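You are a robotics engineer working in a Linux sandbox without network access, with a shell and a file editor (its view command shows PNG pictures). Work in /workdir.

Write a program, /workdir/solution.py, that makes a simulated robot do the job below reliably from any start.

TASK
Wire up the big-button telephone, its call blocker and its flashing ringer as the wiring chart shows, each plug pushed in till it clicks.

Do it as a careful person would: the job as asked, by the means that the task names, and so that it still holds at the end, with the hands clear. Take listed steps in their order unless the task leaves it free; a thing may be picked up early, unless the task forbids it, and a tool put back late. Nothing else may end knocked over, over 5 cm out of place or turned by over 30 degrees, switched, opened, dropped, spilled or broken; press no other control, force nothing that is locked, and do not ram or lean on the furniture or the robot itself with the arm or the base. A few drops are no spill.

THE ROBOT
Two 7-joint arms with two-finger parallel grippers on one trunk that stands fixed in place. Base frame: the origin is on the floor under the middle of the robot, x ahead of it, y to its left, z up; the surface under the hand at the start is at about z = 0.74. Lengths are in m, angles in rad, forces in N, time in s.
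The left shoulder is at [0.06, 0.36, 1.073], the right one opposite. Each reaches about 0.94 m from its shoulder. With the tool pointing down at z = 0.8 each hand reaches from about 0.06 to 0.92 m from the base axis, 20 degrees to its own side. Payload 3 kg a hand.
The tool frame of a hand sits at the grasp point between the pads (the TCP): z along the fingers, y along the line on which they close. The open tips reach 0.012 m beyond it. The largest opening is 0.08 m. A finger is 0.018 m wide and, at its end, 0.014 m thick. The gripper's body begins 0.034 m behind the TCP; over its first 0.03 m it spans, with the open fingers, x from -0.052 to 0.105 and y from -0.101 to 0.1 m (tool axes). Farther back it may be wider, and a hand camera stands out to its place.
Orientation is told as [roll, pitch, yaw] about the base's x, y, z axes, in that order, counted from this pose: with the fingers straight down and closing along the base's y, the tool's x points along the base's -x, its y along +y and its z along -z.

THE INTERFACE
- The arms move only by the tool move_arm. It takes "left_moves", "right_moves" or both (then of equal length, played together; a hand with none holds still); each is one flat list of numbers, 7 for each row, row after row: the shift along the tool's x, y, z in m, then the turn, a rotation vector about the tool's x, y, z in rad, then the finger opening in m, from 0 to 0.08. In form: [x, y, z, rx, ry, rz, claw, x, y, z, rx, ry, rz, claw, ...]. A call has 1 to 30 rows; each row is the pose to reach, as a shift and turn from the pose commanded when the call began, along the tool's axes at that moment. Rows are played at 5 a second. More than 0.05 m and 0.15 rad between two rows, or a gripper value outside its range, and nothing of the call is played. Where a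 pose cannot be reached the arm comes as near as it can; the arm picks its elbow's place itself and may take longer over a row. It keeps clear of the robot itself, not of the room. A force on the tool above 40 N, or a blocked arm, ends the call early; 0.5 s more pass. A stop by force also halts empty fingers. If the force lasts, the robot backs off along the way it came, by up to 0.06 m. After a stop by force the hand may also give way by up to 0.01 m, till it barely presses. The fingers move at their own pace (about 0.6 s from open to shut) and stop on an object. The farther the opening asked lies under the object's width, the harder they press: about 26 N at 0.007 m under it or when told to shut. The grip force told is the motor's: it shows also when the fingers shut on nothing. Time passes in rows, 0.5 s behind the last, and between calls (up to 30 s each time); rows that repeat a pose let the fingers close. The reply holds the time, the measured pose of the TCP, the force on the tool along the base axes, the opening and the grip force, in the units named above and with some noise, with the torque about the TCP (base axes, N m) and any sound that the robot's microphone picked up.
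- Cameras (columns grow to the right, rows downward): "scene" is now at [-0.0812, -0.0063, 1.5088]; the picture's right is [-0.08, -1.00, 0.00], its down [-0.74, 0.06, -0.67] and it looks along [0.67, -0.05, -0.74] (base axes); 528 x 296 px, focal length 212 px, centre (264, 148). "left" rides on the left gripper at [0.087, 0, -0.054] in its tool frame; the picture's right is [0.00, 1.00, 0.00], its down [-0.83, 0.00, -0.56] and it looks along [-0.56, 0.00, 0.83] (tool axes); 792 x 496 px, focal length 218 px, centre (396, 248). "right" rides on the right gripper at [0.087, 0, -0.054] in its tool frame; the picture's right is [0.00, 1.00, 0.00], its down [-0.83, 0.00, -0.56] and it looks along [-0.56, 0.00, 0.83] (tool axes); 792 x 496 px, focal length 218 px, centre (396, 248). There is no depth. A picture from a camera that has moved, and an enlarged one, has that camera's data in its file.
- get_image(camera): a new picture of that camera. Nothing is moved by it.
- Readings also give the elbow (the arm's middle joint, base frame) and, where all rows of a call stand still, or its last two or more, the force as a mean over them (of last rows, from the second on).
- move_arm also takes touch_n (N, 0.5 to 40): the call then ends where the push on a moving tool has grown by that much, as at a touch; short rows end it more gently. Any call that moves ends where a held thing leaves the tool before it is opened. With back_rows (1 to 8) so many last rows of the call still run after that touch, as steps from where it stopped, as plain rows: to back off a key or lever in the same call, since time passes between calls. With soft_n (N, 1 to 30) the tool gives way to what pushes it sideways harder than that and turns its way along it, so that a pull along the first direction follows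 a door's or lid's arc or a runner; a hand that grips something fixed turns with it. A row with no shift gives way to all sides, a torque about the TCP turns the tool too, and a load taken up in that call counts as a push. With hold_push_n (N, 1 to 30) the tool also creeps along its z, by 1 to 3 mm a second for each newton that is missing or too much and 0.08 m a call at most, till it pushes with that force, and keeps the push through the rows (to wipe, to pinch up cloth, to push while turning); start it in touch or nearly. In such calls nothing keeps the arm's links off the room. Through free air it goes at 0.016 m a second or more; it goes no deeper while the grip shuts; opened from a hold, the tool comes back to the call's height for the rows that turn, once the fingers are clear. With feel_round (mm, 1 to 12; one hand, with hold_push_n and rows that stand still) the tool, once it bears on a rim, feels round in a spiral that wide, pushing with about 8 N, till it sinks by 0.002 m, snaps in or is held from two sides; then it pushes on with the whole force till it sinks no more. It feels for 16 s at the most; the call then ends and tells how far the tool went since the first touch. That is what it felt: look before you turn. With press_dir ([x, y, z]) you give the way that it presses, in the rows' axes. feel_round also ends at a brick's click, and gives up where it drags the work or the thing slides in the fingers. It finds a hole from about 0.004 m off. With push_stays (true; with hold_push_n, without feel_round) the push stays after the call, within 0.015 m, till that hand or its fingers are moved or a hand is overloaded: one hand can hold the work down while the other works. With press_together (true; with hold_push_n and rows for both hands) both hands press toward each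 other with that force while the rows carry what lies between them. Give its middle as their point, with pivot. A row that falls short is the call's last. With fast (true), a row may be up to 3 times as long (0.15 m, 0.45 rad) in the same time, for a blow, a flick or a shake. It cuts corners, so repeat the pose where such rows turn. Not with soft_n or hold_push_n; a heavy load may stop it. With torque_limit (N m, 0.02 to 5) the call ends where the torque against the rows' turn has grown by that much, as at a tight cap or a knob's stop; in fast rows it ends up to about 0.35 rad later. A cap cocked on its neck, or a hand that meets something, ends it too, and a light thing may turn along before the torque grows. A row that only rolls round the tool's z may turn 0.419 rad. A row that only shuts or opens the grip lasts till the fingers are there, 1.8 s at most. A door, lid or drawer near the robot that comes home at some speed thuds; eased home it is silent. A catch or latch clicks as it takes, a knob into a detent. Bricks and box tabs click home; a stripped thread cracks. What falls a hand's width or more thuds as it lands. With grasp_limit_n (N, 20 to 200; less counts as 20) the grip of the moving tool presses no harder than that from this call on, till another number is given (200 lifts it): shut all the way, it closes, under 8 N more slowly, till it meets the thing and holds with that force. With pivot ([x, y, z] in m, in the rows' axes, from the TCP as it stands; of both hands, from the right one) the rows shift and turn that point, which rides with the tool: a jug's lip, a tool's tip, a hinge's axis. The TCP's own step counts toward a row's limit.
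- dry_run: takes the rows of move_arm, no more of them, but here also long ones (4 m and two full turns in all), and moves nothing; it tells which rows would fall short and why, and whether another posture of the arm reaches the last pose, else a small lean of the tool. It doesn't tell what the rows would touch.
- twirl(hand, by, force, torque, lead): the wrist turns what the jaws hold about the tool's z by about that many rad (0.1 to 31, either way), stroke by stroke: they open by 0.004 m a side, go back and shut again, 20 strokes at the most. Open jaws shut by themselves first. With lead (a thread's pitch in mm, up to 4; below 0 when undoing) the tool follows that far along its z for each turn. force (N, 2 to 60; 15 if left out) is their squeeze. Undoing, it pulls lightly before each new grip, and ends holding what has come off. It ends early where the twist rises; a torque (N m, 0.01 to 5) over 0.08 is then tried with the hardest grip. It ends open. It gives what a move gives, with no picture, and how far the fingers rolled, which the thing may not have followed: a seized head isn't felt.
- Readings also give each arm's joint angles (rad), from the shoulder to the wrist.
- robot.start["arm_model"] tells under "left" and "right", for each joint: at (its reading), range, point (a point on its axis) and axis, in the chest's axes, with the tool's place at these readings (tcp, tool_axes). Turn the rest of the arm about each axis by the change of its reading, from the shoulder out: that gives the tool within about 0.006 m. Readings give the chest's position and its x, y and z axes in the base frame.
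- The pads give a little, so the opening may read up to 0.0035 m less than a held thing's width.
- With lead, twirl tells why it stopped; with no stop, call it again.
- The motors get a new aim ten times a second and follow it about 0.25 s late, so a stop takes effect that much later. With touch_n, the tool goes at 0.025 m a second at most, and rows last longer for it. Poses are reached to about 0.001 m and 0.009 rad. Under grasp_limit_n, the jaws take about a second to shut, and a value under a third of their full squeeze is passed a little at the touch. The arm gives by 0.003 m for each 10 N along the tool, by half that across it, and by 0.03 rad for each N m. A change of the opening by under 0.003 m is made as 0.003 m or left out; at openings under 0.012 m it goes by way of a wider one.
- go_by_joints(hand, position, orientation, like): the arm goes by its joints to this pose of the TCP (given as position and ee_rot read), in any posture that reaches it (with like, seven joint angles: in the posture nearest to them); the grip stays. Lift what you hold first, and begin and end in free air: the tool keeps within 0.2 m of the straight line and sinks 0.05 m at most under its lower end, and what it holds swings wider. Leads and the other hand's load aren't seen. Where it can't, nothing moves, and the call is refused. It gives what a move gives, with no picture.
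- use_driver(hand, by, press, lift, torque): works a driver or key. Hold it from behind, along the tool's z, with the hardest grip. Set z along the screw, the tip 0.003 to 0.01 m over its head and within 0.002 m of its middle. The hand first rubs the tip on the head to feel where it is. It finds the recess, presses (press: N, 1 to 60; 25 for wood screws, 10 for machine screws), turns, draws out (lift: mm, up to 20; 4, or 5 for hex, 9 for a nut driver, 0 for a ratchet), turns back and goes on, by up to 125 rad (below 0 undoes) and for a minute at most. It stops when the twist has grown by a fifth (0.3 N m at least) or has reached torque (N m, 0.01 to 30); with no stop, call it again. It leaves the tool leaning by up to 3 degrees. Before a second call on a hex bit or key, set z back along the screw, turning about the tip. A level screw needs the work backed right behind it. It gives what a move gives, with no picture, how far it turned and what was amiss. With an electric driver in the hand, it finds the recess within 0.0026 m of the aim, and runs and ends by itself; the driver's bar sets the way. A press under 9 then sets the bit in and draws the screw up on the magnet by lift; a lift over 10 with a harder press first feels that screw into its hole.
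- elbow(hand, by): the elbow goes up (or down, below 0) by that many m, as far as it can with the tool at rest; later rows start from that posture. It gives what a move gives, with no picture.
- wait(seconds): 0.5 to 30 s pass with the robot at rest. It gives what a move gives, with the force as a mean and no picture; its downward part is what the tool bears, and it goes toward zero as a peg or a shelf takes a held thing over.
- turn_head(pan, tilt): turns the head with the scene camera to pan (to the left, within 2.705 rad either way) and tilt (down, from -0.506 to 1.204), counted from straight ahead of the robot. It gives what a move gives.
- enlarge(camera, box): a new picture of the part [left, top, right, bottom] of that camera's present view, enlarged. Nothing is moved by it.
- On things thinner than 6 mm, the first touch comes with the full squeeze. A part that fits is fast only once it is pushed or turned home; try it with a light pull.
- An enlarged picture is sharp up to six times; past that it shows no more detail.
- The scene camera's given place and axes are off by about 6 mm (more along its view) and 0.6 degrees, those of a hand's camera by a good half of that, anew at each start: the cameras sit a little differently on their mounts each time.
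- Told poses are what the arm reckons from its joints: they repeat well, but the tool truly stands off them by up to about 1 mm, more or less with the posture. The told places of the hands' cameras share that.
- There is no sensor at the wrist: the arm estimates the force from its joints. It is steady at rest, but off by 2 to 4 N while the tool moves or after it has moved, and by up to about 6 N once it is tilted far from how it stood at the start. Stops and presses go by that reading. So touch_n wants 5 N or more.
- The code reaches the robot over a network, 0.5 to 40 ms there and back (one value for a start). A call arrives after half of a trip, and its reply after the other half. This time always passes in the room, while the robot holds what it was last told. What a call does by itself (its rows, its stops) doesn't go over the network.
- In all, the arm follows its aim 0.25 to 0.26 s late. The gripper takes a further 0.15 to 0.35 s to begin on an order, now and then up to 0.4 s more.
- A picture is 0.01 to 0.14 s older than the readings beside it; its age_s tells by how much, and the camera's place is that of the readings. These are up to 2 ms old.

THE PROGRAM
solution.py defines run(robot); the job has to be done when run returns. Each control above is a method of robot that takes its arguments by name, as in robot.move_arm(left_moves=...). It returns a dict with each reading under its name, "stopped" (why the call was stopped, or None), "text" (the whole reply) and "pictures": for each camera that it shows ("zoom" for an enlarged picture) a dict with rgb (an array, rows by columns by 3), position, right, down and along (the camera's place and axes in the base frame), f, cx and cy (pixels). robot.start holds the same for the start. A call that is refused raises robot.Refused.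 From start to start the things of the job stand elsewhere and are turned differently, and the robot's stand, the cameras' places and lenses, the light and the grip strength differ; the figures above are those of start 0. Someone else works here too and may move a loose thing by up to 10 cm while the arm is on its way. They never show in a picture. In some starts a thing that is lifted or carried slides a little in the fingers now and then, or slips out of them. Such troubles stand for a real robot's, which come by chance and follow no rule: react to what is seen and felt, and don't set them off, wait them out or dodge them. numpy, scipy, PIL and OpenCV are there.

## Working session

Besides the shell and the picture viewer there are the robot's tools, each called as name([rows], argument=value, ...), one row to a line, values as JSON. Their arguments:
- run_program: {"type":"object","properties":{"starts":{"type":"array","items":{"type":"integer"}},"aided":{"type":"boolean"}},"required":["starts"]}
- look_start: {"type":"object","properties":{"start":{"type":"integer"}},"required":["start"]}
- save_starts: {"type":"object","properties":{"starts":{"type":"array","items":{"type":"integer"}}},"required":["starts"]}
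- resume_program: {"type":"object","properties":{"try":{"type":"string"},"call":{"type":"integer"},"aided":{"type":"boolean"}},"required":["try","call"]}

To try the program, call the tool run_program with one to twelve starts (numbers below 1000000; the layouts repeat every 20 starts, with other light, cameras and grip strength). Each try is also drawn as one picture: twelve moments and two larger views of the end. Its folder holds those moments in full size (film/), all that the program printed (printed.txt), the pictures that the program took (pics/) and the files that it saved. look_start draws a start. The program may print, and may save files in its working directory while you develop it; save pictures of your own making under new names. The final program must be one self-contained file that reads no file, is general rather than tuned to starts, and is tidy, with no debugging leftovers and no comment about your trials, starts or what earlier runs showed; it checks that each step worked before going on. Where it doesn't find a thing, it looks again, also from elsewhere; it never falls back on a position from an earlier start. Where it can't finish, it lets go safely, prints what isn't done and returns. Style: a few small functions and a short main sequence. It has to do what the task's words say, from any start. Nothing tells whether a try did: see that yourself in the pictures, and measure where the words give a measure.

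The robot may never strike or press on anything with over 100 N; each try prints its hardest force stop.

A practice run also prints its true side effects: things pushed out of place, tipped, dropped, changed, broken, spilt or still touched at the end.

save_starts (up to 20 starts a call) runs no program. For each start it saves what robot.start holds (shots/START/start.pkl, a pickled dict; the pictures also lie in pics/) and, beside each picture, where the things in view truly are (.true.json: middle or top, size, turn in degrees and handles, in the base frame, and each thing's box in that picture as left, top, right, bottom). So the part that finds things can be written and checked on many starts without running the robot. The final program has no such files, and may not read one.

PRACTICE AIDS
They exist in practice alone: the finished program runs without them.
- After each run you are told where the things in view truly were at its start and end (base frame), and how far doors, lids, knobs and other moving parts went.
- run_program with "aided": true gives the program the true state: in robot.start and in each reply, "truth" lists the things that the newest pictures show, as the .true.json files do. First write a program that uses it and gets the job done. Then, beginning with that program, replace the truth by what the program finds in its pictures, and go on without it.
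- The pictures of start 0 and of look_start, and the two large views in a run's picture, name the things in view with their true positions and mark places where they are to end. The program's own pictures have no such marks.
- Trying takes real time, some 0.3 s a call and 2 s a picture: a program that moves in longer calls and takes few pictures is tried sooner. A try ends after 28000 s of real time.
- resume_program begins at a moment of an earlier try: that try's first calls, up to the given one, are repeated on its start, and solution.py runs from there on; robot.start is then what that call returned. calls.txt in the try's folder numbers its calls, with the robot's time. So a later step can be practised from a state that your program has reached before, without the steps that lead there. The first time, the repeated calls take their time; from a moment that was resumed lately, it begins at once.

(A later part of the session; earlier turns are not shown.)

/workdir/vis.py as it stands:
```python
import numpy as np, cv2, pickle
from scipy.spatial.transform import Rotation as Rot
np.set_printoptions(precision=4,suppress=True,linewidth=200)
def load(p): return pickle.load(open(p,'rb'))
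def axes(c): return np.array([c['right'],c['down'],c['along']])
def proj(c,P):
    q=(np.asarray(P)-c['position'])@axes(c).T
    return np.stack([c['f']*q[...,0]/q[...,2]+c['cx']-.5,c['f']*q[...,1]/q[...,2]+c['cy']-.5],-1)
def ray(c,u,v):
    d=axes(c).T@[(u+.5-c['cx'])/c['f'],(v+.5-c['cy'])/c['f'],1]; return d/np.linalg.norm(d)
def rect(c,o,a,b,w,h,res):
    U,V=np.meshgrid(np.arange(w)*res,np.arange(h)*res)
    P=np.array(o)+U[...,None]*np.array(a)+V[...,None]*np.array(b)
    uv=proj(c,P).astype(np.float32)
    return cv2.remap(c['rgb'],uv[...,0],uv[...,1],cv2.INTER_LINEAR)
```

run_program(starts=[0,2,3,4,8,9,10,11,12,13,17,19])

```text
start 0: the program ran to its end; ended at 9 s after 16 calls; force stops 0; side effects: none; picture: runs/006_start0/film.png
truly, at the start (base frame, m): grey telephone lead middle [0.569, 0.105, 0.743]; grey lead plug middle [0.603, 0.254, 0.746], turned -13.0 degrees; grey lead plug middle [0.533, -0.043, 0.746], turned 167.0 degrees; white telephone lead middle [0.474, -0.033, 0.743]; white lead plug middle [0.468, 0.223, 0.746], turned -6.0 degrees; white lead plug middle [0.467, -0.289, 0.746], turned 180.0 degrees; blue telephone lead middle [0.486, -0.252, 0.743]; blue lead plug middle [0.493, -0.083, 0.746], turned -2.0 degrees; blue lead plug middle [0.48, -0.42, 0.746], turned 178.0 degrees; black telephone lead middle [0.569, -0.119, 0.743]; black lead plug middle [0.576, 0.038, 0.746], turned -3.0 degrees; black lead plug middle [0.562, -0.275, 0.746], turned 177.0 degrees; red telephone lead middle [0.462, 0.01, 0.744]; red lead plug middle [0.517, 0.309, 0.746], turned -2.0 degrees; red lead plug middle [0.404, -0.29, 0.746], turned 169.0 degrees; big-button telephone handset middle [0.714, -0.301, 0.815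], turned -92.0 degrees
truly, at the end (base frame, m): grey telephone lead middle [0.569, 0.105, 0.743]; grey lead plug middle [0.603, 0.254, 0.746], turned -13.0 degrees; grey lead plug middle [0.533, -0.043, 0.746], turned 167.0 degrees; white telephone lead middle [0.474, -0.033, 0.743]; white lead plug middle [0.468, 0.223, 0.746], turned -6.0 degrees; white lead plug middle [0.467, -0.289, 0.746], turned 180.0 degrees; blue telephone lead middle [0.486, -0.252, 0.743]; blue lead plug middle [0.493, -0.083, 0.746], turned -2.0 degrees; blue lead plug middle [0.48, -0.42, 0.746], turned 178.0 degrees; black telephone lead middle [0.569, -0.119, 0.743]; black lead plug middle [0.576, 0.038, 0.746], turned -3.0 degrees; black lead plug middle [0.562, -0.275, 0.746], turned 177.0 degrees; red telephone lead middle [0.462, 0.01, 0.744]; red lead plug middle [0.517, 0.309, 0.746], turned -2.0 degrees; big-button telephone handset middle [0.714, -0.301, 0.815], turned -92.0 degrees; big-button telephone middle [0.716, -0.241, 0.773], turned -92.0 degrees
go right [ 0.55 -0.3   1.  ] -> [0.5501, -0.3004, 0.9997] [-0.002, 0.297, -0.004] F [0.0, -0.9, 0.9] gap 0.0799 None t 1.2 []
go left [0.55 0.22 1.  ] -> [0.5502, 0.2196, 1.0009] [-0.002, 0.302, -0.002] F [1.1, -1.2, -0.1] gap 0.0799 None t 2.8 []
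go right [ 0.6  -0.25  0.92] -> [0.5997, -0.25, 0.9199] [0.002, 0.607, 0.004] F [-1.0, -1.1, 0.9] gap 0.0799 None t 4.1 []
go left [0.6  0.17 0.92] -> [0.6001, 0.1696, 0.92] [0.003, 0.602, -0.002] F [1.1, -0.3, 1.0] gap 0.0799 None t 5.2 []
go right [ 0.55 -0.25  0.92] -> [0.5497, -0.2493, 0.9198] [-0.004, -0.302, -0.002] F [-0.4, 0.6, -1.2] gap 0.0799 None t 7.2 []
go left [0.55 0.17 0.92] -> [0.5505, 0.1696, 0.9204] [0.0, -0.298, 0.004] F [0.2, -1.8, 1.5] gap 0.0799 None t 9.1 []

start 2: the program ran to its end; ended at 11 s after 16 calls; force stops 0; side effects: none; picture: runs/006_start2/film.png
truly, at the start (base frame, m): grey telephone lead middle [0.653, 0.407, 0.743]; grey lead plug middle [0.666, 0.56, 0.746], turned -5.0 degrees; grey lead plug middle [0.638, 0.255, 0.746], turned 173.0 degrees; white telephone lead middle [0.614, 0.006, 0.743]; white lead plug middle [0.589, 0.263, 0.746], turned 5.0 degrees; white lead plug middle [0.638, -0.251, 0.746], turned -175.0 degrees; blue telephone lead middle [0.696, -0.059, 0.743]; blue lead plug middle [0.668, 0.107, 0.746], turned 9.0 degrees; blue lead plug middle [0.723, -0.225, 0.746], turned -171.0 degrees; black telephone lead middle [0.576, 0.167, 0.747]; black lead plug middle [0.682, 0.28, 0.746], turned -38.0 degrees; black lead plug middle [0.473, 0.073, 0.705], turned 137.0 degrees; red telephone lead middle [0.574, 0.245, 0.743]; red lead plug middle [0.558, 0.551, 0.746], turned 3.0 degrees; red lead plug middle [0.591, -0.061, 0.746], turned -177.0 degrees
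truly, at the end (base frame, m): grey telephone lead middle [0.653, 0.407, 0.743]; grey lead plug middle [0.666, 0.56, 0.746], turned -5.0 degrees; grey lead plug middle [0.638, 0.255, 0.746], turned 173.0 degrees; white telephone lead middle [0.614, 0.006, 0.743]; white lead plug middle [0.589, 0.263, 0.746], turned 5.0 degrees; white lead plug middle [0.638, -0.251, 0.746], turned -175.0 degrees; blue telephone lead middle [0.696, -0.059, 0.743]; blue lead plug middle [0.668, 0.107, 0.746], turned 9.0 degrees; blue lead plug middle [0.723, -0.225, 0.746], turned -171.0 degrees; black telephone lead middle [0.576, 0.167, 0.747]; black lead plug middle [0.682, 0.28, 0.746], turned -38.0 degrees; black lead plug middle [0.473, 0.073, 0.705], turned 137.0 degrees; red telephone lead middle [0.574, 0.245, 0.743]; red lead plug middle [0.558, 0.551, 0.746], turned 3.0 degrees; red lead plug middle [0.591, -0.061, 0.746], turned -177.0 degrees; big-button telephone middle [0.844, 0.026, 0.773], turned -87.0 degrees
go right [ 0.55 -0.3   1.  ] -> [0.5499, -0.2998, 1.0001] [0.002, 0.298, 0.0] F [-0.8, 1.4, -1.4] gap 0.08 None t 2.2 []
go left [0.55 0.22 1.  ] -> [0.5495, 0.2204, 1.0007] [0.002, 0.299, 0.005] F [-1.0, 3.1, 0.2] gap 0.08 None t 4.1 []
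go right [ 0.6  -0.25  0.92] -> [0.5991, -0.2498, 0.9205] [0.002, 0.606, 0.002] F [-4.2, -0.2, -1.6] gap 0.08 None t 5.3 []
go left [0.6  0.17 0.92] -> [0.6004, 0.1687, 0.9185] [-0.003, 0.604, -0.005] F [-1.6, 2.2, 2.3] gap 0.08 None t 7.3 []
go right [ 0.55 -0.25  0.92] -> [0.5504, -0.25, 0.9194] [0.0, -0.302, 0.002] F [-2.4, 1.4, -1.2] gap 0.08 None t 9.3 []
go left [0.55 0.17 0.92] -> [0.5497, 0.1696, 0.9204] [0.0, -0.304, 0.002] F [1.2, 0.1, 1.1] gap 0.08 None t 11.2 []

start 3: the program ran to its end; ended at 9 s after 16 calls; force stops 0; side effects: none; picture: runs/006_start3/film.png
truly, at the start (base frame, m): grey telephone lead middle [0.624, 0.117, 0.743]; grey lead plug middle [0.615, 0.27, 0.746], turned 3.0 degrees; grey lead plug middle [0.631, -0.036, 0.746], turned -177.0 degrees; white telephone lead middle [0.663, -0.158, 0.744]; white lead plug middle [0.693, 0.095, 0.746], turned 3.0 degrees; white lead plug middle [0.646, -0.411, 0.75], turned -175.0 degrees; blue telephone lead middle [0.638, -0.349, 0.743]; blue lead plug middle [0.609, -0.183, 0.746], turned 10.0 degrees; blue lead plug middle [0.665, -0.515, 0.746], turned -172.0 degrees; black telephone lead middle [0.685, -0.196, 0.773]; black lead plug middle [0.655, -0.058, 0.746], turned -4.0 degrees; black lead plug middle [0.791, -0.284, 0.804], turned -112.0 degrees; red telephone lead middle [0.571, -0.038, 0.743]; red lead plug middle [0.564, 0.268, 0.746], turned 1.0 degrees; red lead plug middle [0.578, -0.344, 0.746], turned -179.0 degrees; big-button telephone handset middle [0.791, -0.321, 0.815], turned -104.0 degrees
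truly, at the end (base frame, m): grey telephone lead middle [0.624, 0.117, 0.743]; grey lead plug middle [0.615, 0.27, 0.746], turned 3.0 degrees; grey lead plug middle [0.631, -0.036, 0.746], turned -177.0 degrees; white telephone lead middle [0.663, -0.158, 0.744]; white lead plug middle [0.693, 0.095, 0.746], turned 3.0 degrees; white lead plug middle [0.646, -0.411, 0.75], turned -175.0 degrees; blue telephone lead middle [0.638, -0.349, 0.743]; blue lead plug middle [0.609, -0.183, 0.746], turned 10.0 degrees; blue lead plug middle [0.665, -0.515, 0.746], turned -172.0 degrees; black telephone lead middle [0.685, -0.196, 0.773]; black lead plug middle [0.655, -0.058, 0.746], turned -4.0 degrees; black lead plug middle [0.791, -0.284, 0.804], turned -112.0 degrees; red telephone lead middle [0.571, -0.038, 0.743]; red lead plug middle [0.564, 0.268, 0.746], turned 1.0 degrees; red lead plug middle [0.578, -0.344, 0.746], turned -179.0 degrees; big-button telephone handset middle [0.791, -0.321, 0.815], turned -104.0 degrees
go right [ 0.55 -0.3   1.  ] -> [0.5491, -0.299, 1.0001] [-0.002, 0.302, -0.004] F [1.6, -0.7, 1.1] gap 0.08 None t 1.2 []
go left [0.55 0.22 1.  ] -> [0.5493, 0.2189, 1.0003] [-0.002, 0.297, -0.004] F [0.2, -4.1, -0.1] gap 0.08 None t 2.6 []
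go right [ 0.6  -0.25  0.92] -> [0.5993, -0.2491, 0.9195] [-0.002, 0.606, 0.003] F [1.2, -1.3, 2.3] gap 0.08 None t 4.1 []
go left [0.6  0.17 0.92] -> [0.5994, 0.1705, 0.9197] [0.002, 0.604, -0.002] F [-0.2, -2.1, -1.8] gap 0.08 None t 5.2 []
go right [ 0.55 -0.25  0.92] -> [0.5505, -0.2495, 0.9197] [0.0, -0.304, -0.002] F [1.6, -1.5, 0.7] gap 0.08 None t 7.2 []
go left [0.55 0.17 0.92] -> [0.5507, 0.1698, 0.9202] [0.005, -0.302, 0.007] F [1.0, -1.1, 0.8] gap 0.08 None t 9.2 []

start 4: the program ran to its end; ended at 11 s after 16 calls; force stops 0; side effects: none; picture: runs/006_start4/film.png
truly, at the start (base frame, m): grey telephone lead middle [0.628, 0.294, 0.743]; grey lead plug middle [0.614, 0.447, 0.746], turned 5.0 degrees; grey lead plug middle [0.64, 0.142, 0.746], turned -175.0 degrees; white telephone lead middle [0.595, 0.042, 0.743]; white lead plug middle [0.596, 0.3, 0.746], turned 1.0 degrees; white lead plug middle [0.593, -0.215, 0.746], turned 180.0 degrees; blue telephone lead middle [0.632, -0.188, 0.744]; blue lead plug middle [0.675, -0.025, 0.746], turned -20.0 degrees; blue lead plug middle [0.62, -0.354, 0.746], turned -176.0 degrees; black telephone lead middle [0.587, -0.073, 0.747]; black lead plug middle [0.455, -0.02, 0.72], turned 81.0 degrees; black lead plug middle [0.68, -0.188, 0.746], turned -165.0 degrees; red telephone lead middle [0.599, -0.027, 0.744]; red lead plug middle [0.541, 0.272, 0.746], turned 12.0 degrees; red lead plug middle [0.676, -0.318, 0.746], turned -160.0 degrees; wiring chart middle [0.982, 0.251, 0.873], turned -91.0 degrees
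truly, at the end (base frame, m): grey telephone lead middle [0.628, 0.294, 0.743]; grey lead plug middle [0.614, 0.447, 0.746], turned 5.0 degrees; grey lead plug middle [0.64, 0.142, 0.746], turned -175.0 degrees; white telephone lead middle [0.595, 0.042, 0.743]; white lead plug middle [0.596, 0.3, 0.746], turned 1.0 degrees; white lead plug middle [0.593, -0.215, 0.746], turned 180.0 degrees; blue telephone lead middle [0.632, -0.188, 0.744]; blue lead plug middle [0.675, -0.025, 0.746], turned -20.0 degrees; blue lead plug middle [0.62, -0.354, 0.746], turned -176.0 degrees; black telephone lead middle [0.587, -0.073, 0.747]; black lead plug middle [0.455, -0.02, 0.72], turned 81.0 degrees; black lead plug middle [0.68, -0.188, 0.746], turned -165.0 degrees; red telephone lead middle [0.599, -0.027, 0.744]; red lead plug middle [0.541, 0.272, 0.746], turned 12.0 degrees; red lead plug middle [0.676, -0.318, 0.746], turned -160.0 degrees; big-button telephone handset middle [0.827, -0.158, 0.815], turned -86.0 degrees
go right [ 0.55 -0.3   1.  ] -> [0.5496, -0.3004, 0.9998] [0.0, 0.298, 0.004] F [-0.7, 0.2, 0.9] gap 0.08 None t 1.4 []
go left [0.55 0.22 1.  ] -> [0.5496, 0.22, 1.0003] [-0.002, 0.298, 0.0] F [-0.4, 0.6, 0.3] gap 0.08 None t 2.5 []
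go right [ 0.6  -0.25  0.92] -> [0.6002, -0.2507, 0.9209] [0.002, 0.602, 0.0] F [-0.3, -1.4, -1.6] gap 0.08 None t 4.6 []
go left [0.6  0.17 0.92] -> [0.6003, 0.1696, 0.9193] [0.005, 0.602, 0.002] F [-3.2, 1.1, 0.2] gap 0.08 None t 5.9 []
go right [ 0.55 -0.25  0.92] -> [0.5505, -0.2486, 0.9183] [0.0, -0.3, 0.0] F [-1.7, 0.1, 2.0] gap 0.08 None t 8.6 []
go left [0.55 0.17 0.92] -> [0.5498, 0.1698, 0.92] [-0.002, -0.305, 0.002] F [2.4, 0.6, 0.5] gap 0.08 None t 10.5 []

start 8: the program ran to its end; ended at 10 s after 16 calls; force stops 0; side effects: none; picture: runs/006_start8/film.png
truly, at the start (base frame, m): grey telephone lead middle [0.548, 0.074, 0.743]; grey lead plug middle [0.539, 0.227, 0.746], turned 3.0 degrees; grey lead plug middle [0.553, -0.079, 0.746], turned -179.0 degrees; white telephone lead middle [0.576, -0.157, 0.743]; white lead plug middle [0.607, 0.091, 0.746], turned 6.0 degrees; white lead plug middle [0.527, -0.406, 0.746], turned 177.0 degrees; blue telephone lead middle [0.485, -0.391, 0.743]; blue lead plug middle [0.52, -0.226, 0.746], turned -12.0 degrees; blue lead plug middle [0.451, -0.556, 0.746], turned 168.0 degrees; black telephone lead middle [0.572, -0.156, 0.745]; black lead plug middle [0.567, 0.0, 0.746], turned 1.0 degrees; black lead plug middle [0.566, -0.312, 0.746], turned 174.0 degrees; red telephone lead middle [0.448, -0.092, 0.743]; red lead plug middle [0.481, 0.213, 0.746], turned -6.0 degrees; red lead plug middle [0.415, -0.396, 0.746], turned 174.0 degrees; wiring chart middle [0.87, 0.106, 0.873], turned -89.0 degrees
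truly, at the end (base frame, m): grey telephone lead middle [0.548, 0.074, 0.743]; grey lead plug middle [0.539, 0.227, 0.746], turned 3.0 degrees; grey lead plug middle [0.553, -0.079, 0.746], turned -179.0 degrees; white telephone lead middle [0.576, -0.157, 0.743]; white lead plug middle [0.607, 0.091, 0.746], turned 6.0 degrees; white lead plug middle [0.527, -0.406, 0.746], turned 177.0 degrees; blue telephone lead middle [0.485, -0.391, 0.743]; blue lead plug middle [0.52, -0.226, 0.746], turned -12.0 degrees; black telephone lead middle [0.572, -0.156, 0.745]; black lead plug middle [0.567, 0.0, 0.746], turned 1.0 degrees; black lead plug middle [0.566, -0.312, 0.746], turned 174.0 degrees; red telephone lead middle [0.448, -0.092, 0.743]; red lead plug middle [0.481, 0.213, 0.746], turned -6.0 degrees; big-button telephone handset middle [0.696, -0.342, 0.815], turned -90.0 degrees; big-button telephone middle [0.696, -0.282, 0.773], turned -90.0 degrees; wiring chart middle [0.87, 0.106, 0.873], turned -89.0 degrees
go right [ 0.55 -0.3   1.  ] -> [0.5498, -0.2993, 1.0004] [0.002, 0.3, -0.002] F [0.7, -0.2, -0.7] gap 0.0802 None t 1.6 []
go left [0.55 0.22 1.  ] -> [0.5499, 0.2203, 1.0001] [0.0, 0.3, 0.003] F [-0.1, 0.0, -2.0] gap 0.0802 None t 3.3 []
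go right [ 0.6  -0.25  0.92] -> [0.5994, -0.2504, 0.9199] [-0.002, 0.601, 0.002] F [-0.3, -1.4, 0.6] gap 0.0802 None t 4.5 []
go left [0.6  0.17 0.92] -> [0.5995, 0.1695, 0.9191] [-0.002, 0.602, -0.007] F [0.3, 0.0, -1.2] gap 0.0802 None t 5.7 []
go right [ 0.55 -0.25  0.92] -> [0.5509, -0.2503, 0.9201] [-0.001, -0.299, 0.003] F [0.6, 0.2, -1.2] gap 0.0802 None t 7.6 []
go left [0.55 0.17 0.92] -> [0.5504, 0.1699, 0.9204] [0.003, -0.3, 0.0] F [-0.4, 2.6, 0.0] gap 0.0802 None t 9.6 []

start 9: the program ran to its end; ended at 9 s after 16 calls; force stops 0; side effects: none; picture: runs/006_start9/film.png
truly, at the start (base frame, m): grey telephone lead middle [0.682, 0.25, 0.743]; grey lead plug middle [0.657, 0.401, 0.746], turned 9.0 degrees; grey lead plug middle [0.706, 0.099, 0.746], turned -171.0 degrees; white telephone lead middle [0.686, 0.025, 0.743]; white lead plug middle [0.663, 0.281, 0.746], turned 7.0 degrees; white lead plug middle [0.711, -0.23, 0.746], turned -169.0 degrees; blue telephone lead middle [0.68, -0.173, 0.743]; blue lead plug middle [0.631, -0.012, 0.746], turned 16.0 degrees; blue lead plug middle [0.728, -0.335, 0.746], turned -165.0 degrees; black telephone lead middle [0.561, -0.054, 0.744]; black lead plug middle [0.458, -0.012, 0.669], turned 159.0 degrees; black lead plug middle [0.701, -0.112, 0.747], turned -137.0 degrees; red telephone lead middle [0.537, 0.058, 0.743]; red lead plug middle [0.493, 0.361, 0.746], turned 8.0 degrees; red lead plug middle [0.583, -0.245, 0.746], turned -172.0 degrees; big-button telephone handset middle [0.829, -0.125, 0.815], turned -83.0 degrees
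truly, at the end (base frame, m): grey telephone lead middle [0.682, 0.25, 0.743]; grey lead plug middle [0.657, 0.401, 0.746], turned 9.0 degrees; grey lead plug middle [0.706, 0.099, 0.746], turned -171.0 degrees; white telephone lead middle [0.686, 0.025, 0.743]; white lead plug middle [0.663, 0.281, 0.746], turned 7.0 degrees; white lead plug middle [0.711, -0.23, 0.746], turned -169.0 degrees; blue telephone lead middle [0.68, -0.173, 0.743]; blue lead plug middle [0.631, -0.012, 0.746], turned 16.0 degrees; blue lead plug middle [0.728, -0.335, 0.746], turned -165.0 degrees; black telephone lead middle [0.561, -0.054, 0.744]; black lead plug middle [0.701, -0.112, 0.747], turned -137.0 degrees; red telephone lead middle [0.537, 0.058, 0.743]; red lead plug middle [0.493, 0.361, 0.746], turned 8.0 degrees; red lead plug middle [0.583, -0.245, 0.746], turned -172.0 degrees; big-button telephone handset middle [0.829, -0.125, 0.815], turned -83.0 degrees; big-button telephone middle [0.822, -0.066, 0.773], turned -83.0 degrees
go right [ 0.55 -0.3   1.  ] -> [0.5501, -0.3005, 0.9999] [0.003, 0.3, 0.002] F [-0.9, 0.4, -1.9] gap 0.08 None t 1.5 []
go left [0.55 0.22 1.  ] -> [0.5494, 0.2211, 1.0005] [0.002, 0.3, -0.003] F [-0.2, 0.1, 2.2] gap 0.08 None t 2.6 []
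go right [ 0.6  -0.25  0.92] -> [0.5999, -0.2495, 0.9198] [-0.003, 0.604, -0.002] F [0.0, 1.5, -1.8] gap 0.08 None t 3.8 []
go left [0.6  0.17 0.92] -> [0.6002, 0.1691, 0.9194] [-0.004, 0.608, 0.0] F [0.2, -0.9, 1.0] gap 0.08 None t 4.9 []
go right [ 0.55 -0.25  0.92] -> [0.5506, -0.2502, 0.9203] [-0.002, -0.3, 0.0] F [1.6, -1.4, -1.0] gap 0.08 None t 7.0 []
go left [0.55 0.17 0.92] -> [0.5506, 0.1704, 0.92] [0.003, -0.304, -0.007] F [0.8, 1.0, -0.4] gap 0.08 None t 8.9 []

start 10: the program ran to its end; ended at 10 s after 16 calls; force stops 0; side effects: none; picture: runs/006_start10/film.png
truly, at the start (base frame, m): grey telephone lead middle [0.69, 0.215, 0.743]; grey lead plug middle [0.708, 0.367, 0.746], turned -7.0 degrees; grey lead plug middle [0.67, 0.064, 0.746], turned 173.0 degrees; white telephone lead middle [0.635, -0.058, 0.743]; white lead plug middle [0.593, 0.197, 0.746], turned 9.0 degrees; white lead plug middle [0.676, -0.312, 0.746], turned -171.0 degrees; blue telephone lead middle [0.72, -0.21, 0.743]; blue lead plug middle [0.687, -0.045, 0.746], turned 11.0 degrees; blue lead plug middle [0.753, -0.375, 0.746], turned -169.0 degrees; black telephone lead middle [0.734, 0.038, 0.743]; black lead plug middle [0.737, 0.194, 0.746], turned -1.0 degrees; black lead plug middle [0.73, -0.118, 0.746], turned 179.0 degrees; red telephone lead middle [0.591, -0.028, 0.743]; red lead plug middle [0.562, 0.277, 0.746], turned 6.0 degrees; red lead plug middle [0.621, -0.333, 0.746], turned -174.0 degrees; wiring chart middle [1.083, 0.246, 0.873], turned -86.0 degrees
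truly, at the end (base frame, m): grey telephone lead middle [0.69, 0.215, 0.743]; grey lead plug middle [0.708, 0.367, 0.746], turned -7.0 degrees; grey lead plug middle [0.67, 0.064, 0.746], turned 173.0 degrees; white telephone lead middle [0.635, -0.058, 0.743]; white lead plug middle [0.593, 0.197, 0.746], turned 9.0 degrees; white lead plug middle [0.676, -0.312, 0.746], turned -171.0 degrees; blue telephone lead middle [0.72, -0.21, 0.743]; blue lead plug middle [0.687, -0.045, 0.746], turned 11.0 degrees; blue lead plug middle [0.753, -0.375, 0.746], turned -169.0 degrees; black telephone lead middle [0.734, 0.038, 0.743]; black lead plug middle [0.737, 0.194, 0.746], turned -1.0 degrees; black lead plug middle [0.73, -0.118, 0.746], turned 179.0 degrees; red telephone lead middle [0.591, -0.028, 0.743]; red lead plug middle [0.562, 0.277, 0.746], turned 6.0 degrees; red lead plug middle [0.621, -0.333, 0.746], turned -174.0 degrees; big-button telephone handset middle [0.896, -0.207, 0.815], turned -89.0 degrees
go right [ 0.55 -0.3   1.  ] -> [0.5494, -0.3002, 1.0011] [0.004, 0.3, 0.0] F [0.1, 1.5, -0.3] gap 0.08 None t 1.9 []
go left [0.55 0.22 1.  ] -> [0.5497, 0.2203, 0.9997] [0.0, 0.295, 0.0] F [0.5, -2.0, -0.6] gap 0.08 None t 3.4 []
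go right [ 0.6  -0.25  0.92] -> [0.6013, -0.2503, 0.9191] [-0.007, 0.599, -0.005] F [0.8, 0.4, -1.6] gap 0.08 None t 5.3 []
go left [0.6  0.17 0.92] -> [0.5993, 0.1691, 0.9208] [0.002, 0.604, -0.002] F [0.4, -1.9, 0.9] gap 0.08 None t 6.4 []
go right [ 0.55 -0.25  0.92] -> [0.5495, -0.2503, 0.9205] [0.0, -0.3, 0.007] F [0.4, 0.5, -0.9] gap 0.08 None t 8.4 []
go left [0.55 0.17 0.92] -> [0.5492, 0.17, 0.9197] [0.0, -0.302, 0.0] F [1.4, 0.3, -0.1] gap 0.08 None t 10.3 []

start 11: the program ran to its end; ended at 9 s after 16 calls; force stops 0; side effects: none; picture: runs/006_start11/film.png
truly, at the start (base frame, m): grey telephone lead middle [0.62, 0.225, 0.743]; grey lead plug middle [0.595, 0.376, 0.746], turned 6.0 degrees; grey lead plug middle [0.653, 0.075, 0.746], turned -168.0 degrees; white telephone lead middle [0.569, 0.014, 0.743]; white lead plug middle [0.495, 0.261, 0.746], turned 12.0 degrees; white lead plug middle [0.651, -0.231, 0.746], turned -164.0 degrees; blue telephone lead middle [0.56, -0.165, 0.743]; blue lead plug middle [0.534, 0.001, 0.746], turned 14.0 degrees; blue lead plug middle [0.566, -0.333, 0.746], turned 179.0 degrees; black telephone lead middle [0.632, 0.021, 0.743]; black lead plug middle [0.633, 0.177, 0.746], turned -4.0 degrees; black lead plug middle [0.638, -0.135, 0.746], turned -178.0 degrees; red telephone lead middle [0.563, -0.03, 0.744]; red lead plug middle [0.596, 0.272, 0.746], turned -6.0 degrees; red lead plug middle [0.526, -0.332, 0.746], turned 177.0 degrees; big-button telephone handset middle [0.773, -0.114, 0.815], turned -87.0 degrees
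truly, at the end (base frame, m): grey telephone lead middle [0.62, 0.225, 0.743]; grey lead plug middle [0.595, 0.376, 0.746], turned 6.0 degrees; grey lead plug middle [0.653, 0.075, 0.746], turned -168.0 degrees; white telephone lead middle [0.569, 0.014, 0.743]; white lead plug middle [0.495, 0.261, 0.746], turned 12.0 degrees; white lead plug middle [0.651, -0.231, 0.746], turned -164.0 degrees; blue telephone lead middle [0.56, -0.165, 0.743]; blue lead plug middle [0.534, 0.001, 0.746], turned 14.0 degrees; blue lead plug middle [0.566, -0.333, 0.746], turned 179.0 degrees; black telephone lead middle [0.632, 0.021, 0.743]; black lead plug middle [0.633, 0.177, 0.746], turned -4.0 degrees; black lead plug middle [0.638, -0.135, 0.746], turned -178.0 degrees; red telephone lead middle [0.563, -0.03, 0.744]; red lead plug middle [0.596, 0.272, 0.746], turned -6.0 degrees; red lead plug middle [0.526, -0.332, 0.746], turned 177.0 degrees; big-button telephone handset middle [0.773, -0.114, 0.815], turned -87.0 degrees
go right [ 0.55 -0.3   1.  ] -> [0.5493, -0.3003, 1.0005] [0.002, 0.297, 0.003] F [-1.6, 0.3, 0.3] gap 0.0801 None t 1.6 []
go left [0.55 0.22 1.  ] -> [0.5502, 0.2197, 0.9999] [0.004, 0.3, 0.004] F [0.7, 0.9, 0.4] gap 0.0801 None t 2.7 []
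go right [ 0.6  -0.25  0.92] -> [0.5999, -0.2493, 0.9198] [0.002, 0.607, -0.005] F [-0.8, -1.8, -0.6] gap 0.0801 None t 3.9 []
go left [0.6  0.17 0.92] -> [0.5997, 0.1689, 0.92] [0.002, 0.604, -0.005] F [0.4, 0.4, 1.0] gap 0.0801 None t 5.0 []
go right [ 0.55 -0.25  0.92] -> [0.5503, -0.25, 0.9201] [-0.005, -0.298, 0.005] F [-1.0, -1.4, 1.2] gap 0.0801 None t 7.0 []
go left [0.55 0.17 0.92] -> [0.55, 0.1702, 0.9203] [0.0, -0.304, 0.0] F [0.8, -0.1, -0.4] gap 0.0801 None t 8.9 []

start 12: the program ran to its end; ended at 9 s after 16 calls; force stops 0; side effects: none; picture: runs/006_start12/film.png
truly, at the start (base frame, m): grey telephone lead middle [0.695, 0.101, 0.743]; grey lead plug middle [0.681, 0.254, 0.746], turned 5.0 degrees; grey lead plug middle [0.708, -0.051, 0.746], turned -175.0 degrees; white telephone lead middle [0.737, -0.128, 0.743]; white lead plug middle [0.778, 0.121, 0.746], turned 4.0 degrees; white lead plug middle [0.689, -0.379, 0.746], turned 173.0 degrees; blue telephone lead middle [0.62, -0.339, 0.743]; blue lead plug middle [0.679, -0.182, 0.746], turned -14.0 degrees; blue lead plug middle [0.549, -0.492, 0.746], turned 157.0 degrees; black telephone lead middle [0.753, -0.135, 0.745]; black lead plug middle [0.744, 0.019, 0.746], turned 9.0 degrees; black lead plug middle [0.721, -0.286, 0.746], turned 158.0 degrees; red telephone lead middle [0.622, -0.248, 0.744]; red lead plug middle [0.599, 0.057, 0.746], turned 5.0 degrees; red lead plug middle [0.641, -0.551, 0.746], turned 172.0 degrees; big-button telephone handset middle [0.837, -0.333, 0.815], turned -100.0 degrees
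truly, at the end (base frame, m): grey telephone lead middle [0.695, 0.101, 0.743]; grey lead plug middle [0.681, 0.254, 0.746], turned 5.0 degrees; grey lead plug middle [0.708, -0.051, 0.746], turned -175.0 degrees; white telephone lead middle [0.737, -0.128, 0.743]; white lead plug middle [0.778, 0.121, 0.746], turned 4.0 degrees; white lead plug middle [0.689, -0.379, 0.746], turned 173.0 degrees; blue telephone lead middle [0.62, -0.339, 0.743]; blue lead plug middle [0.679, -0.182, 0.746], turned -14.0 degrees; blue lead plug middle [0.549, -0.492, 0.746], turned 157.0 degrees; black telephone lead middle [0.753, -0.135, 0.745]; black lead plug middle [0.744, 0.019, 0.746], turned 9.0 degrees; black lead plug middle [0.721, -0.286, 0.746], turned 158.0 degrees; red telephone lead middle [0.622, -0.248, 0.744]; red lead plug middle [0.599, 0.057, 0.746], turned 5.0 degrees; red lead plug middle [0.641, -0.551, 0.746], turned 172.0 degrees; big-button telephone handset middle [0.837, -0.333, 0.815], turned -100.0 degrees
go right [ 0.55 -0.3   1.  ] -> [0.5498, -0.2996, 1.0004] [-0.003, 0.297, -0.002] F [1.7, -2.1, 1.2] gap 0.08 None t 1.2 []
go left [0.55 0.22 1.  ] -> [0.55, 0.2195, 1.0004] [-0.004, 0.297, -0.003] F [1.0, -2.0, 1.3] gap 0.08 None t 2.7 []
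go right [ 0.6  -0.25  0.92] -> [0.5999, -0.2496, 0.9202] [-0.003, 0.607, 0.003] F [0.1, -2.6, 1.6] gap 0.08 None t 3.9 []
go left [0.6  0.17 0.92] -> [0.6002, 0.1704, 0.9195] [0.002, 0.602, -0.002] F [-0.8, -1.8, 1.1] gap 0.08 None t 5.0 []
go right [ 0.55 -0.25  0.92] -> [0.5502, -0.25, 0.9204] [0.005, -0.304, -0.004] F [0.2, -1.9, -0.6] gap 0.08 None t 7.1 []
go left [0.55 0.17 0.92] -> [0.5501, 0.1699, 0.9204] [-0.007, -0.299, 0.011] F [1.1, 0.3, 0.9] gap 0.08 None t 9.0 []

start 13: the program ran to its end; ended at 9 s after 16 calls; force stops 0; side effects: none; picture: runs/006_start13/film.png
truly, at the start (base frame, m): grey telephone lead middle [0.625, 0.203, 0.743]; grey lead plug middle [0.601, 0.354, 0.746], turned 9.0 degrees; grey lead plug middle [0.647, 0.052, 0.746], turned -171.0 degrees; white telephone lead middle [0.616, -0.144, 0.743]; white lead plug middle [0.603, 0.112, 0.746], turned 2.0 degrees; white lead plug middle [0.612, -0.399, 0.746], turned -174.0 degrees; blue telephone lead middle [0.688, -0.194, 0.743]; blue lead plug middle [0.692, -0.025, 0.746], turned -1.0 degrees; blue lead plug middle [0.684, -0.362, 0.746], turned 179.0 degrees; black telephone lead middle [0.725, -0.181, 0.743]; black lead plug middle [0.721, -0.025, 0.746], turned 1.0 degrees; black lead plug middle [0.728, -0.338, 0.746], turned -179.0 degrees; red telephone lead middle [0.582, -0.035, 0.743]; red lead plug middle [0.545, 0.268, 0.746], turned 8.0 degrees; red lead plug middle [0.644, -0.332, 0.746], turned -160.0 degrees; big-button telephone handset middle [0.853, -0.237, 0.815], turned -92.0 degrees
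truly, at the end (base frame, m): grey telephone lead middle [0.625, 0.203, 0.743]; grey lead plug middle [0.601, 0.354, 0.746], turned 9.0 degrees; grey lead plug middle [0.647, 0.052, 0.746], turned -171.0 degrees; white telephone lead middle [0.616, -0.144, 0.743]; white lead plug middle [0.603, 0.112, 0.746], turned 2.0 degrees; white lead plug middle [0.612, -0.399, 0.746], turned -174.0 degrees; blue telephone lead middle [0.688, -0.194, 0.743]; blue lead plug middle [0.692, -0.025, 0.746], turned -1.0 degrees; blue lead plug middle [0.684, -0.362, 0.746], turned 179.0 degrees; black telephone lead middle [0.725, -0.181, 0.743]; black lead plug middle [0.721, -0.025, 0.746], turned 1.0 degrees; black lead plug middle [0.728, -0.338, 0.746], turned -179.0 degrees; red telephone lead middle [0.582, -0.035, 0.743]; red lead plug middle [0.545, 0.268, 0.746], turned 8.0 degrees; red lead plug middle [0.644, -0.332, 0.746], turned -160.0 degrees; big-button telephone handset middle [0.853, -0.237, 0.815], turned -92.0 degrees
go right [ 0.55 -0.3   1.  ] -> [0.5498, -0.2999, 1.0011] [0.002, 0.3, 0.004] F [-0.8, 0.0, 0.7] gap 0.08 None t 1.2 []
go left [0.55 0.22 1.  ] -> [0.5502, 0.2197, 0.9994] [-0.003, 0.302, 0.001] F [1.5, -1.7, -0.1] gap 0.08 None t 2.4 []
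go right [ 0.6  -0.25  0.92] -> [0.5999, -0.2491, 0.9204] [-0.004, 0.6, -0.005] F [-2.3, 0.1, -0.1] gap 0.08 None t 3.7 []
go left [0.6  0.17 0.92] -> [0.6002, 0.1699, 0.9202] [0.0, 0.601, -0.007] F [2.2, -1.8, 1.8] gap 0.08 None t 4.8 []
go right [ 0.55 -0.25  0.92] -> [0.551, -0.25, 0.9202] [-0.005, -0.305, 0.002] F [0.0, 0.5, -1.2] gap 0.08 None t 6.8 []
go left [0.55 0.17 0.92] -> [0.5494, 0.1703, 0.9195] [0.007, -0.3, -0.002] F [1.3, -0.1, 0.4] gap 0.08 None t 8.8 []

start 17: the program ran to its end; ended at 11 s after 16 calls; force stops 0; side effects: none; picture: runs/006_start17/film.png
truly, at the start (base frame, m): grey telephone lead middle [0.577, 0.122, 0.745]; grey lead plug middle [0.663, 0.248, 0.746], turned -39.0 degrees; grey lead plug middle [0.519, -0.017, 0.746], turned 165.0 degrees; white telephone lead middle [0.505, 0.011, 0.743]; white lead plug middle [0.551, 0.264, 0.746], turned -8.0 degrees; white lead plug middle [0.474, -0.244, 0.746], turned 175.0 degrees; blue telephone lead middle [0.57, -0.318, 0.743]; blue lead plug middle [0.532, -0.154, 0.746], turned 14.0 degrees; blue lead plug middle [0.606, -0.483, 0.746], turned -167.0 degrees; black telephone lead middle [0.443, -0.068, 0.723]; black lead plug middle [0.549, -0.143, 0.747], turned 49.0 degrees; red telephone lead middle [0.543, -0.013, 0.746]; red lead plug middle [0.615, 0.267, 0.746], turned -16.0 degrees; red lead plug middle [0.545, -0.296, 0.746], turned 170.0 degrees; big-button telephone handset middle [0.742, -0.278, 0.815], turned -96.0 degrees; big-button telephone middle [0.748, -0.218, 0.773], turned -96.0 degrees
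truly, at the end (base frame, m): grey telephone lead middle [0.577, 0.122, 0.745]; grey lead plug middle [0.663, 0.248, 0.746], turned -39.0 degrees; grey lead plug middle [0.519, -0.017, 0.746], turned 165.0 degrees; white telephone lead middle [0.505, 0.011, 0.743]; white lead plug middle [0.551, 0.264, 0.746], turned -8.0 degrees; white lead plug middle [0.474, -0.244, 0.746], turned 175.0 degrees; blue telephone lead middle [0.57, -0.318, 0.743]; blue lead plug middle [0.532, -0.154, 0.746], turned 14.0 degrees; blue lead plug middle [0.606, -0.483, 0.746], turned -167.0 degrees; black telephone lead middle [0.443, -0.068, 0.723]; black lead plug middle [0.549, -0.143, 0.747], turned 49.0 degrees; red telephone lead middle [0.543, -0.013, 0.746]; red lead plug middle [0.615, 0.267, 0.746], turned -16.0 degrees; red lead plug middle [0.545, -0.296, 0.746], turned 170.0 degrees; big-button telephone handset middle [0.742, -0.278, 0.815], turned -96.0 degrees; big-button telephone middle [0.748, -0.218, 0.773], turned -96.0 degrees
go right [ 0.55 -0.3   1.  ] -> [0.5497, -0.3, 1.0007] [0.002, 0.297, -0.002] F [-0.3, -0.9, -2.0] gap 0.0801 None t 1.2 []
go left [0.55 0.22 1.  ] -> [0.55, 0.2204, 1.0005] [-0.004, 0.293, -0.002] F [0.8, -1.8, 1.9] gap 0.0801 None t 2.7 []
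go right [ 0.6  -0.25  0.92] -> [0.6005, -0.2496, 0.9198] [-0.004, 0.604, 0.0] F [-0.6, 0.8, -1.5] gap 0.0801 None t 4.7 []
go left [0.6  0.17 0.92] -> [0.5993, 0.1705, 0.9202] [-0.002, 0.6, -0.002] F [1.1, -1.9, 3.1] gap 0.0801 None t 5.8 []
go right [ 0.55 -0.25  0.92] -> [0.55, -0.2491, 0.9185] [-0.002, -0.3, 0.003] F [0.1, -0.1, 0.6] gap 0.0801 None t 8.6 []
go left [0.55 0.17 0.92] -> [0.5503, 0.1694, 0.9201] [0.002, -0.302, -0.003] F [0.4, -1.1, 1.5] gap 0.0801 None t 10.5 []

start 19: the program ran to its end; ended at 11 s after 16 calls; force stops 0; side effects: none; picture: runs/006_start19/film.png
truly, at the start (base frame, m): grey telephone lead middle [0.632, 0.247, 0.743]; grey lead plug middle [0.632, 0.4, 0.746], turned 0.0 degrees; grey lead plug middle [0.63, 0.094, 0.746], turned 180.0 degrees; white telephone lead middle [0.53, 0.0, 0.743]; white lead plug middle [0.527, 0.257, 0.746], turned 1.0 degrees; white lead plug middle [0.551, -0.256, 0.746], turned -174.0 degrees; blue telephone lead middle [0.589, -0.222, 0.743]; blue lead plug middle [0.595, -0.053, 0.746], turned -2.0 degrees; blue lead plug middle [0.585, -0.39, 0.746], turned 178.0 degrees; black telephone lead middle [0.655, 0.069, 0.743]; black lead plug middle [0.669, 0.225, 0.746], turned -6.0 degrees; black lead plug middle [0.639, -0.086, 0.746], turned 174.0 degrees; red telephone lead middle [0.562, -0.06, 0.743]; red lead plug middle [0.624, 0.239, 0.746], turned -14.0 degrees; red lead plug middle [0.474, -0.352, 0.746], turned 163.0 degrees; big-button telephone handset middle [0.761, -0.178, 0.815], turned -99.0 degrees
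truly, at the end (base frame, m): grey telephone lead middle [0.632, 0.247, 0.743]; grey lead plug middle [0.632, 0.4, 0.746], turned 0.0 degrees; grey lead plug middle [0.63, 0.094, 0.746], turned 180.0 degrees; white telephone lead middle [0.53, 0.0, 0.743]; white lead plug middle [0.527, 0.257, 0.746], turned 1.0 degrees; white lead plug middle [0.551, -0.256, 0.746], turned -174.0 degrees; blue telephone lead middle [0.589, -0.222, 0.743]; blue lead plug middle [0.595, -0.053, 0.746], turned -2.0 degrees; blue lead plug middle [0.585, -0.39, 0.746], turned 178.0 degrees; black telephone lead middle [0.655, 0.069, 0.743]; black lead plug middle [0.669, 0.225, 0.746], turned -6.0 degrees; black lead plug middle [0.639, -0.086, 0.746], turned 174.0 degrees; red telephone lead middle [0.562, -0.06, 0.743]; red lead plug middle [0.624, 0.239, 0.746], turned -14.0 degrees; red lead plug middle [0.474, -0.352, 0.746], turned 163.0 degrees; big-button telephone handset middle [0.761, -0.178, 0.815], turned -99.0 degrees
go right [ 0.55 -0.3   1.  ] -> [0.5499, -0.3005, 0.9998] [-0.001, 0.305, -0.005] F [-1.4, 0.6, -0.7] gap 0.08 None t 1.2 []
go left [0.55 0.22 1.  ] -> [0.5494, 0.2199, 0.9996] [-0.002, 0.302, 0.0] F [0.8, 1.4, -0.1] gap 0.08 None t 2.6 []
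go right [ 0.6  -0.25  0.92] -> [0.6, -0.2492, 0.9199] [0.008, 0.6, 0.009] F [-0.7, 0.4, 0.0] gap 0.08 None t 3.9 []
go left [0.6  0.17 0.92] -> [0.6006, 0.1705, 0.9199] [0.005, 0.597, 0.005] F [1.6, 0.9, 0.3] gap 0.08 None t 5.8 []
go right [ 0.55 -0.25  0.92] -> [0.5498, -0.2493, 0.9204] [-0.009, -0.304, 0.007] F [-0.2, 0.6, -0.2] gap 0.08 None t 7.8 []
go left [0.55 0.17 0.92] -> [0.5507, 0.1695, 0.9203] [-0.002, -0.297, 0.0] F [1.0, 0.8, -2.2] gap 0.08 None t 10.5 []
```

```bash
ls /workdir/runs
```

```text
002_start1
003_start0
004_start0
005_start0
006_start0
006_start10
006_start11
006_start12
006_start13
006_start17
006_start19
006_start2
006_start3
006_start4
006_start8
006_start9
```

```bash
cd /workdir; python3 -c "
from vis import *
ims=[]
for s in [0,2,3,4,8,9,10,11,12,13,17,19]:
    for n in ['lpad1','rpad1']:
        c,_=load(f'runs/006_start{s}/{n}.pkl'); ims.append(cv2.resize(c['rgb'][::-1,::-1],(396,248),interpolation=cv2.INTER_AREA))
cv2.imwrite('tmp/v.png',np.vstack([np.hstack(ims[i:i+4]) for i in range(0,24,4)])[...,::-1])
"
```

```text
(no output)
```

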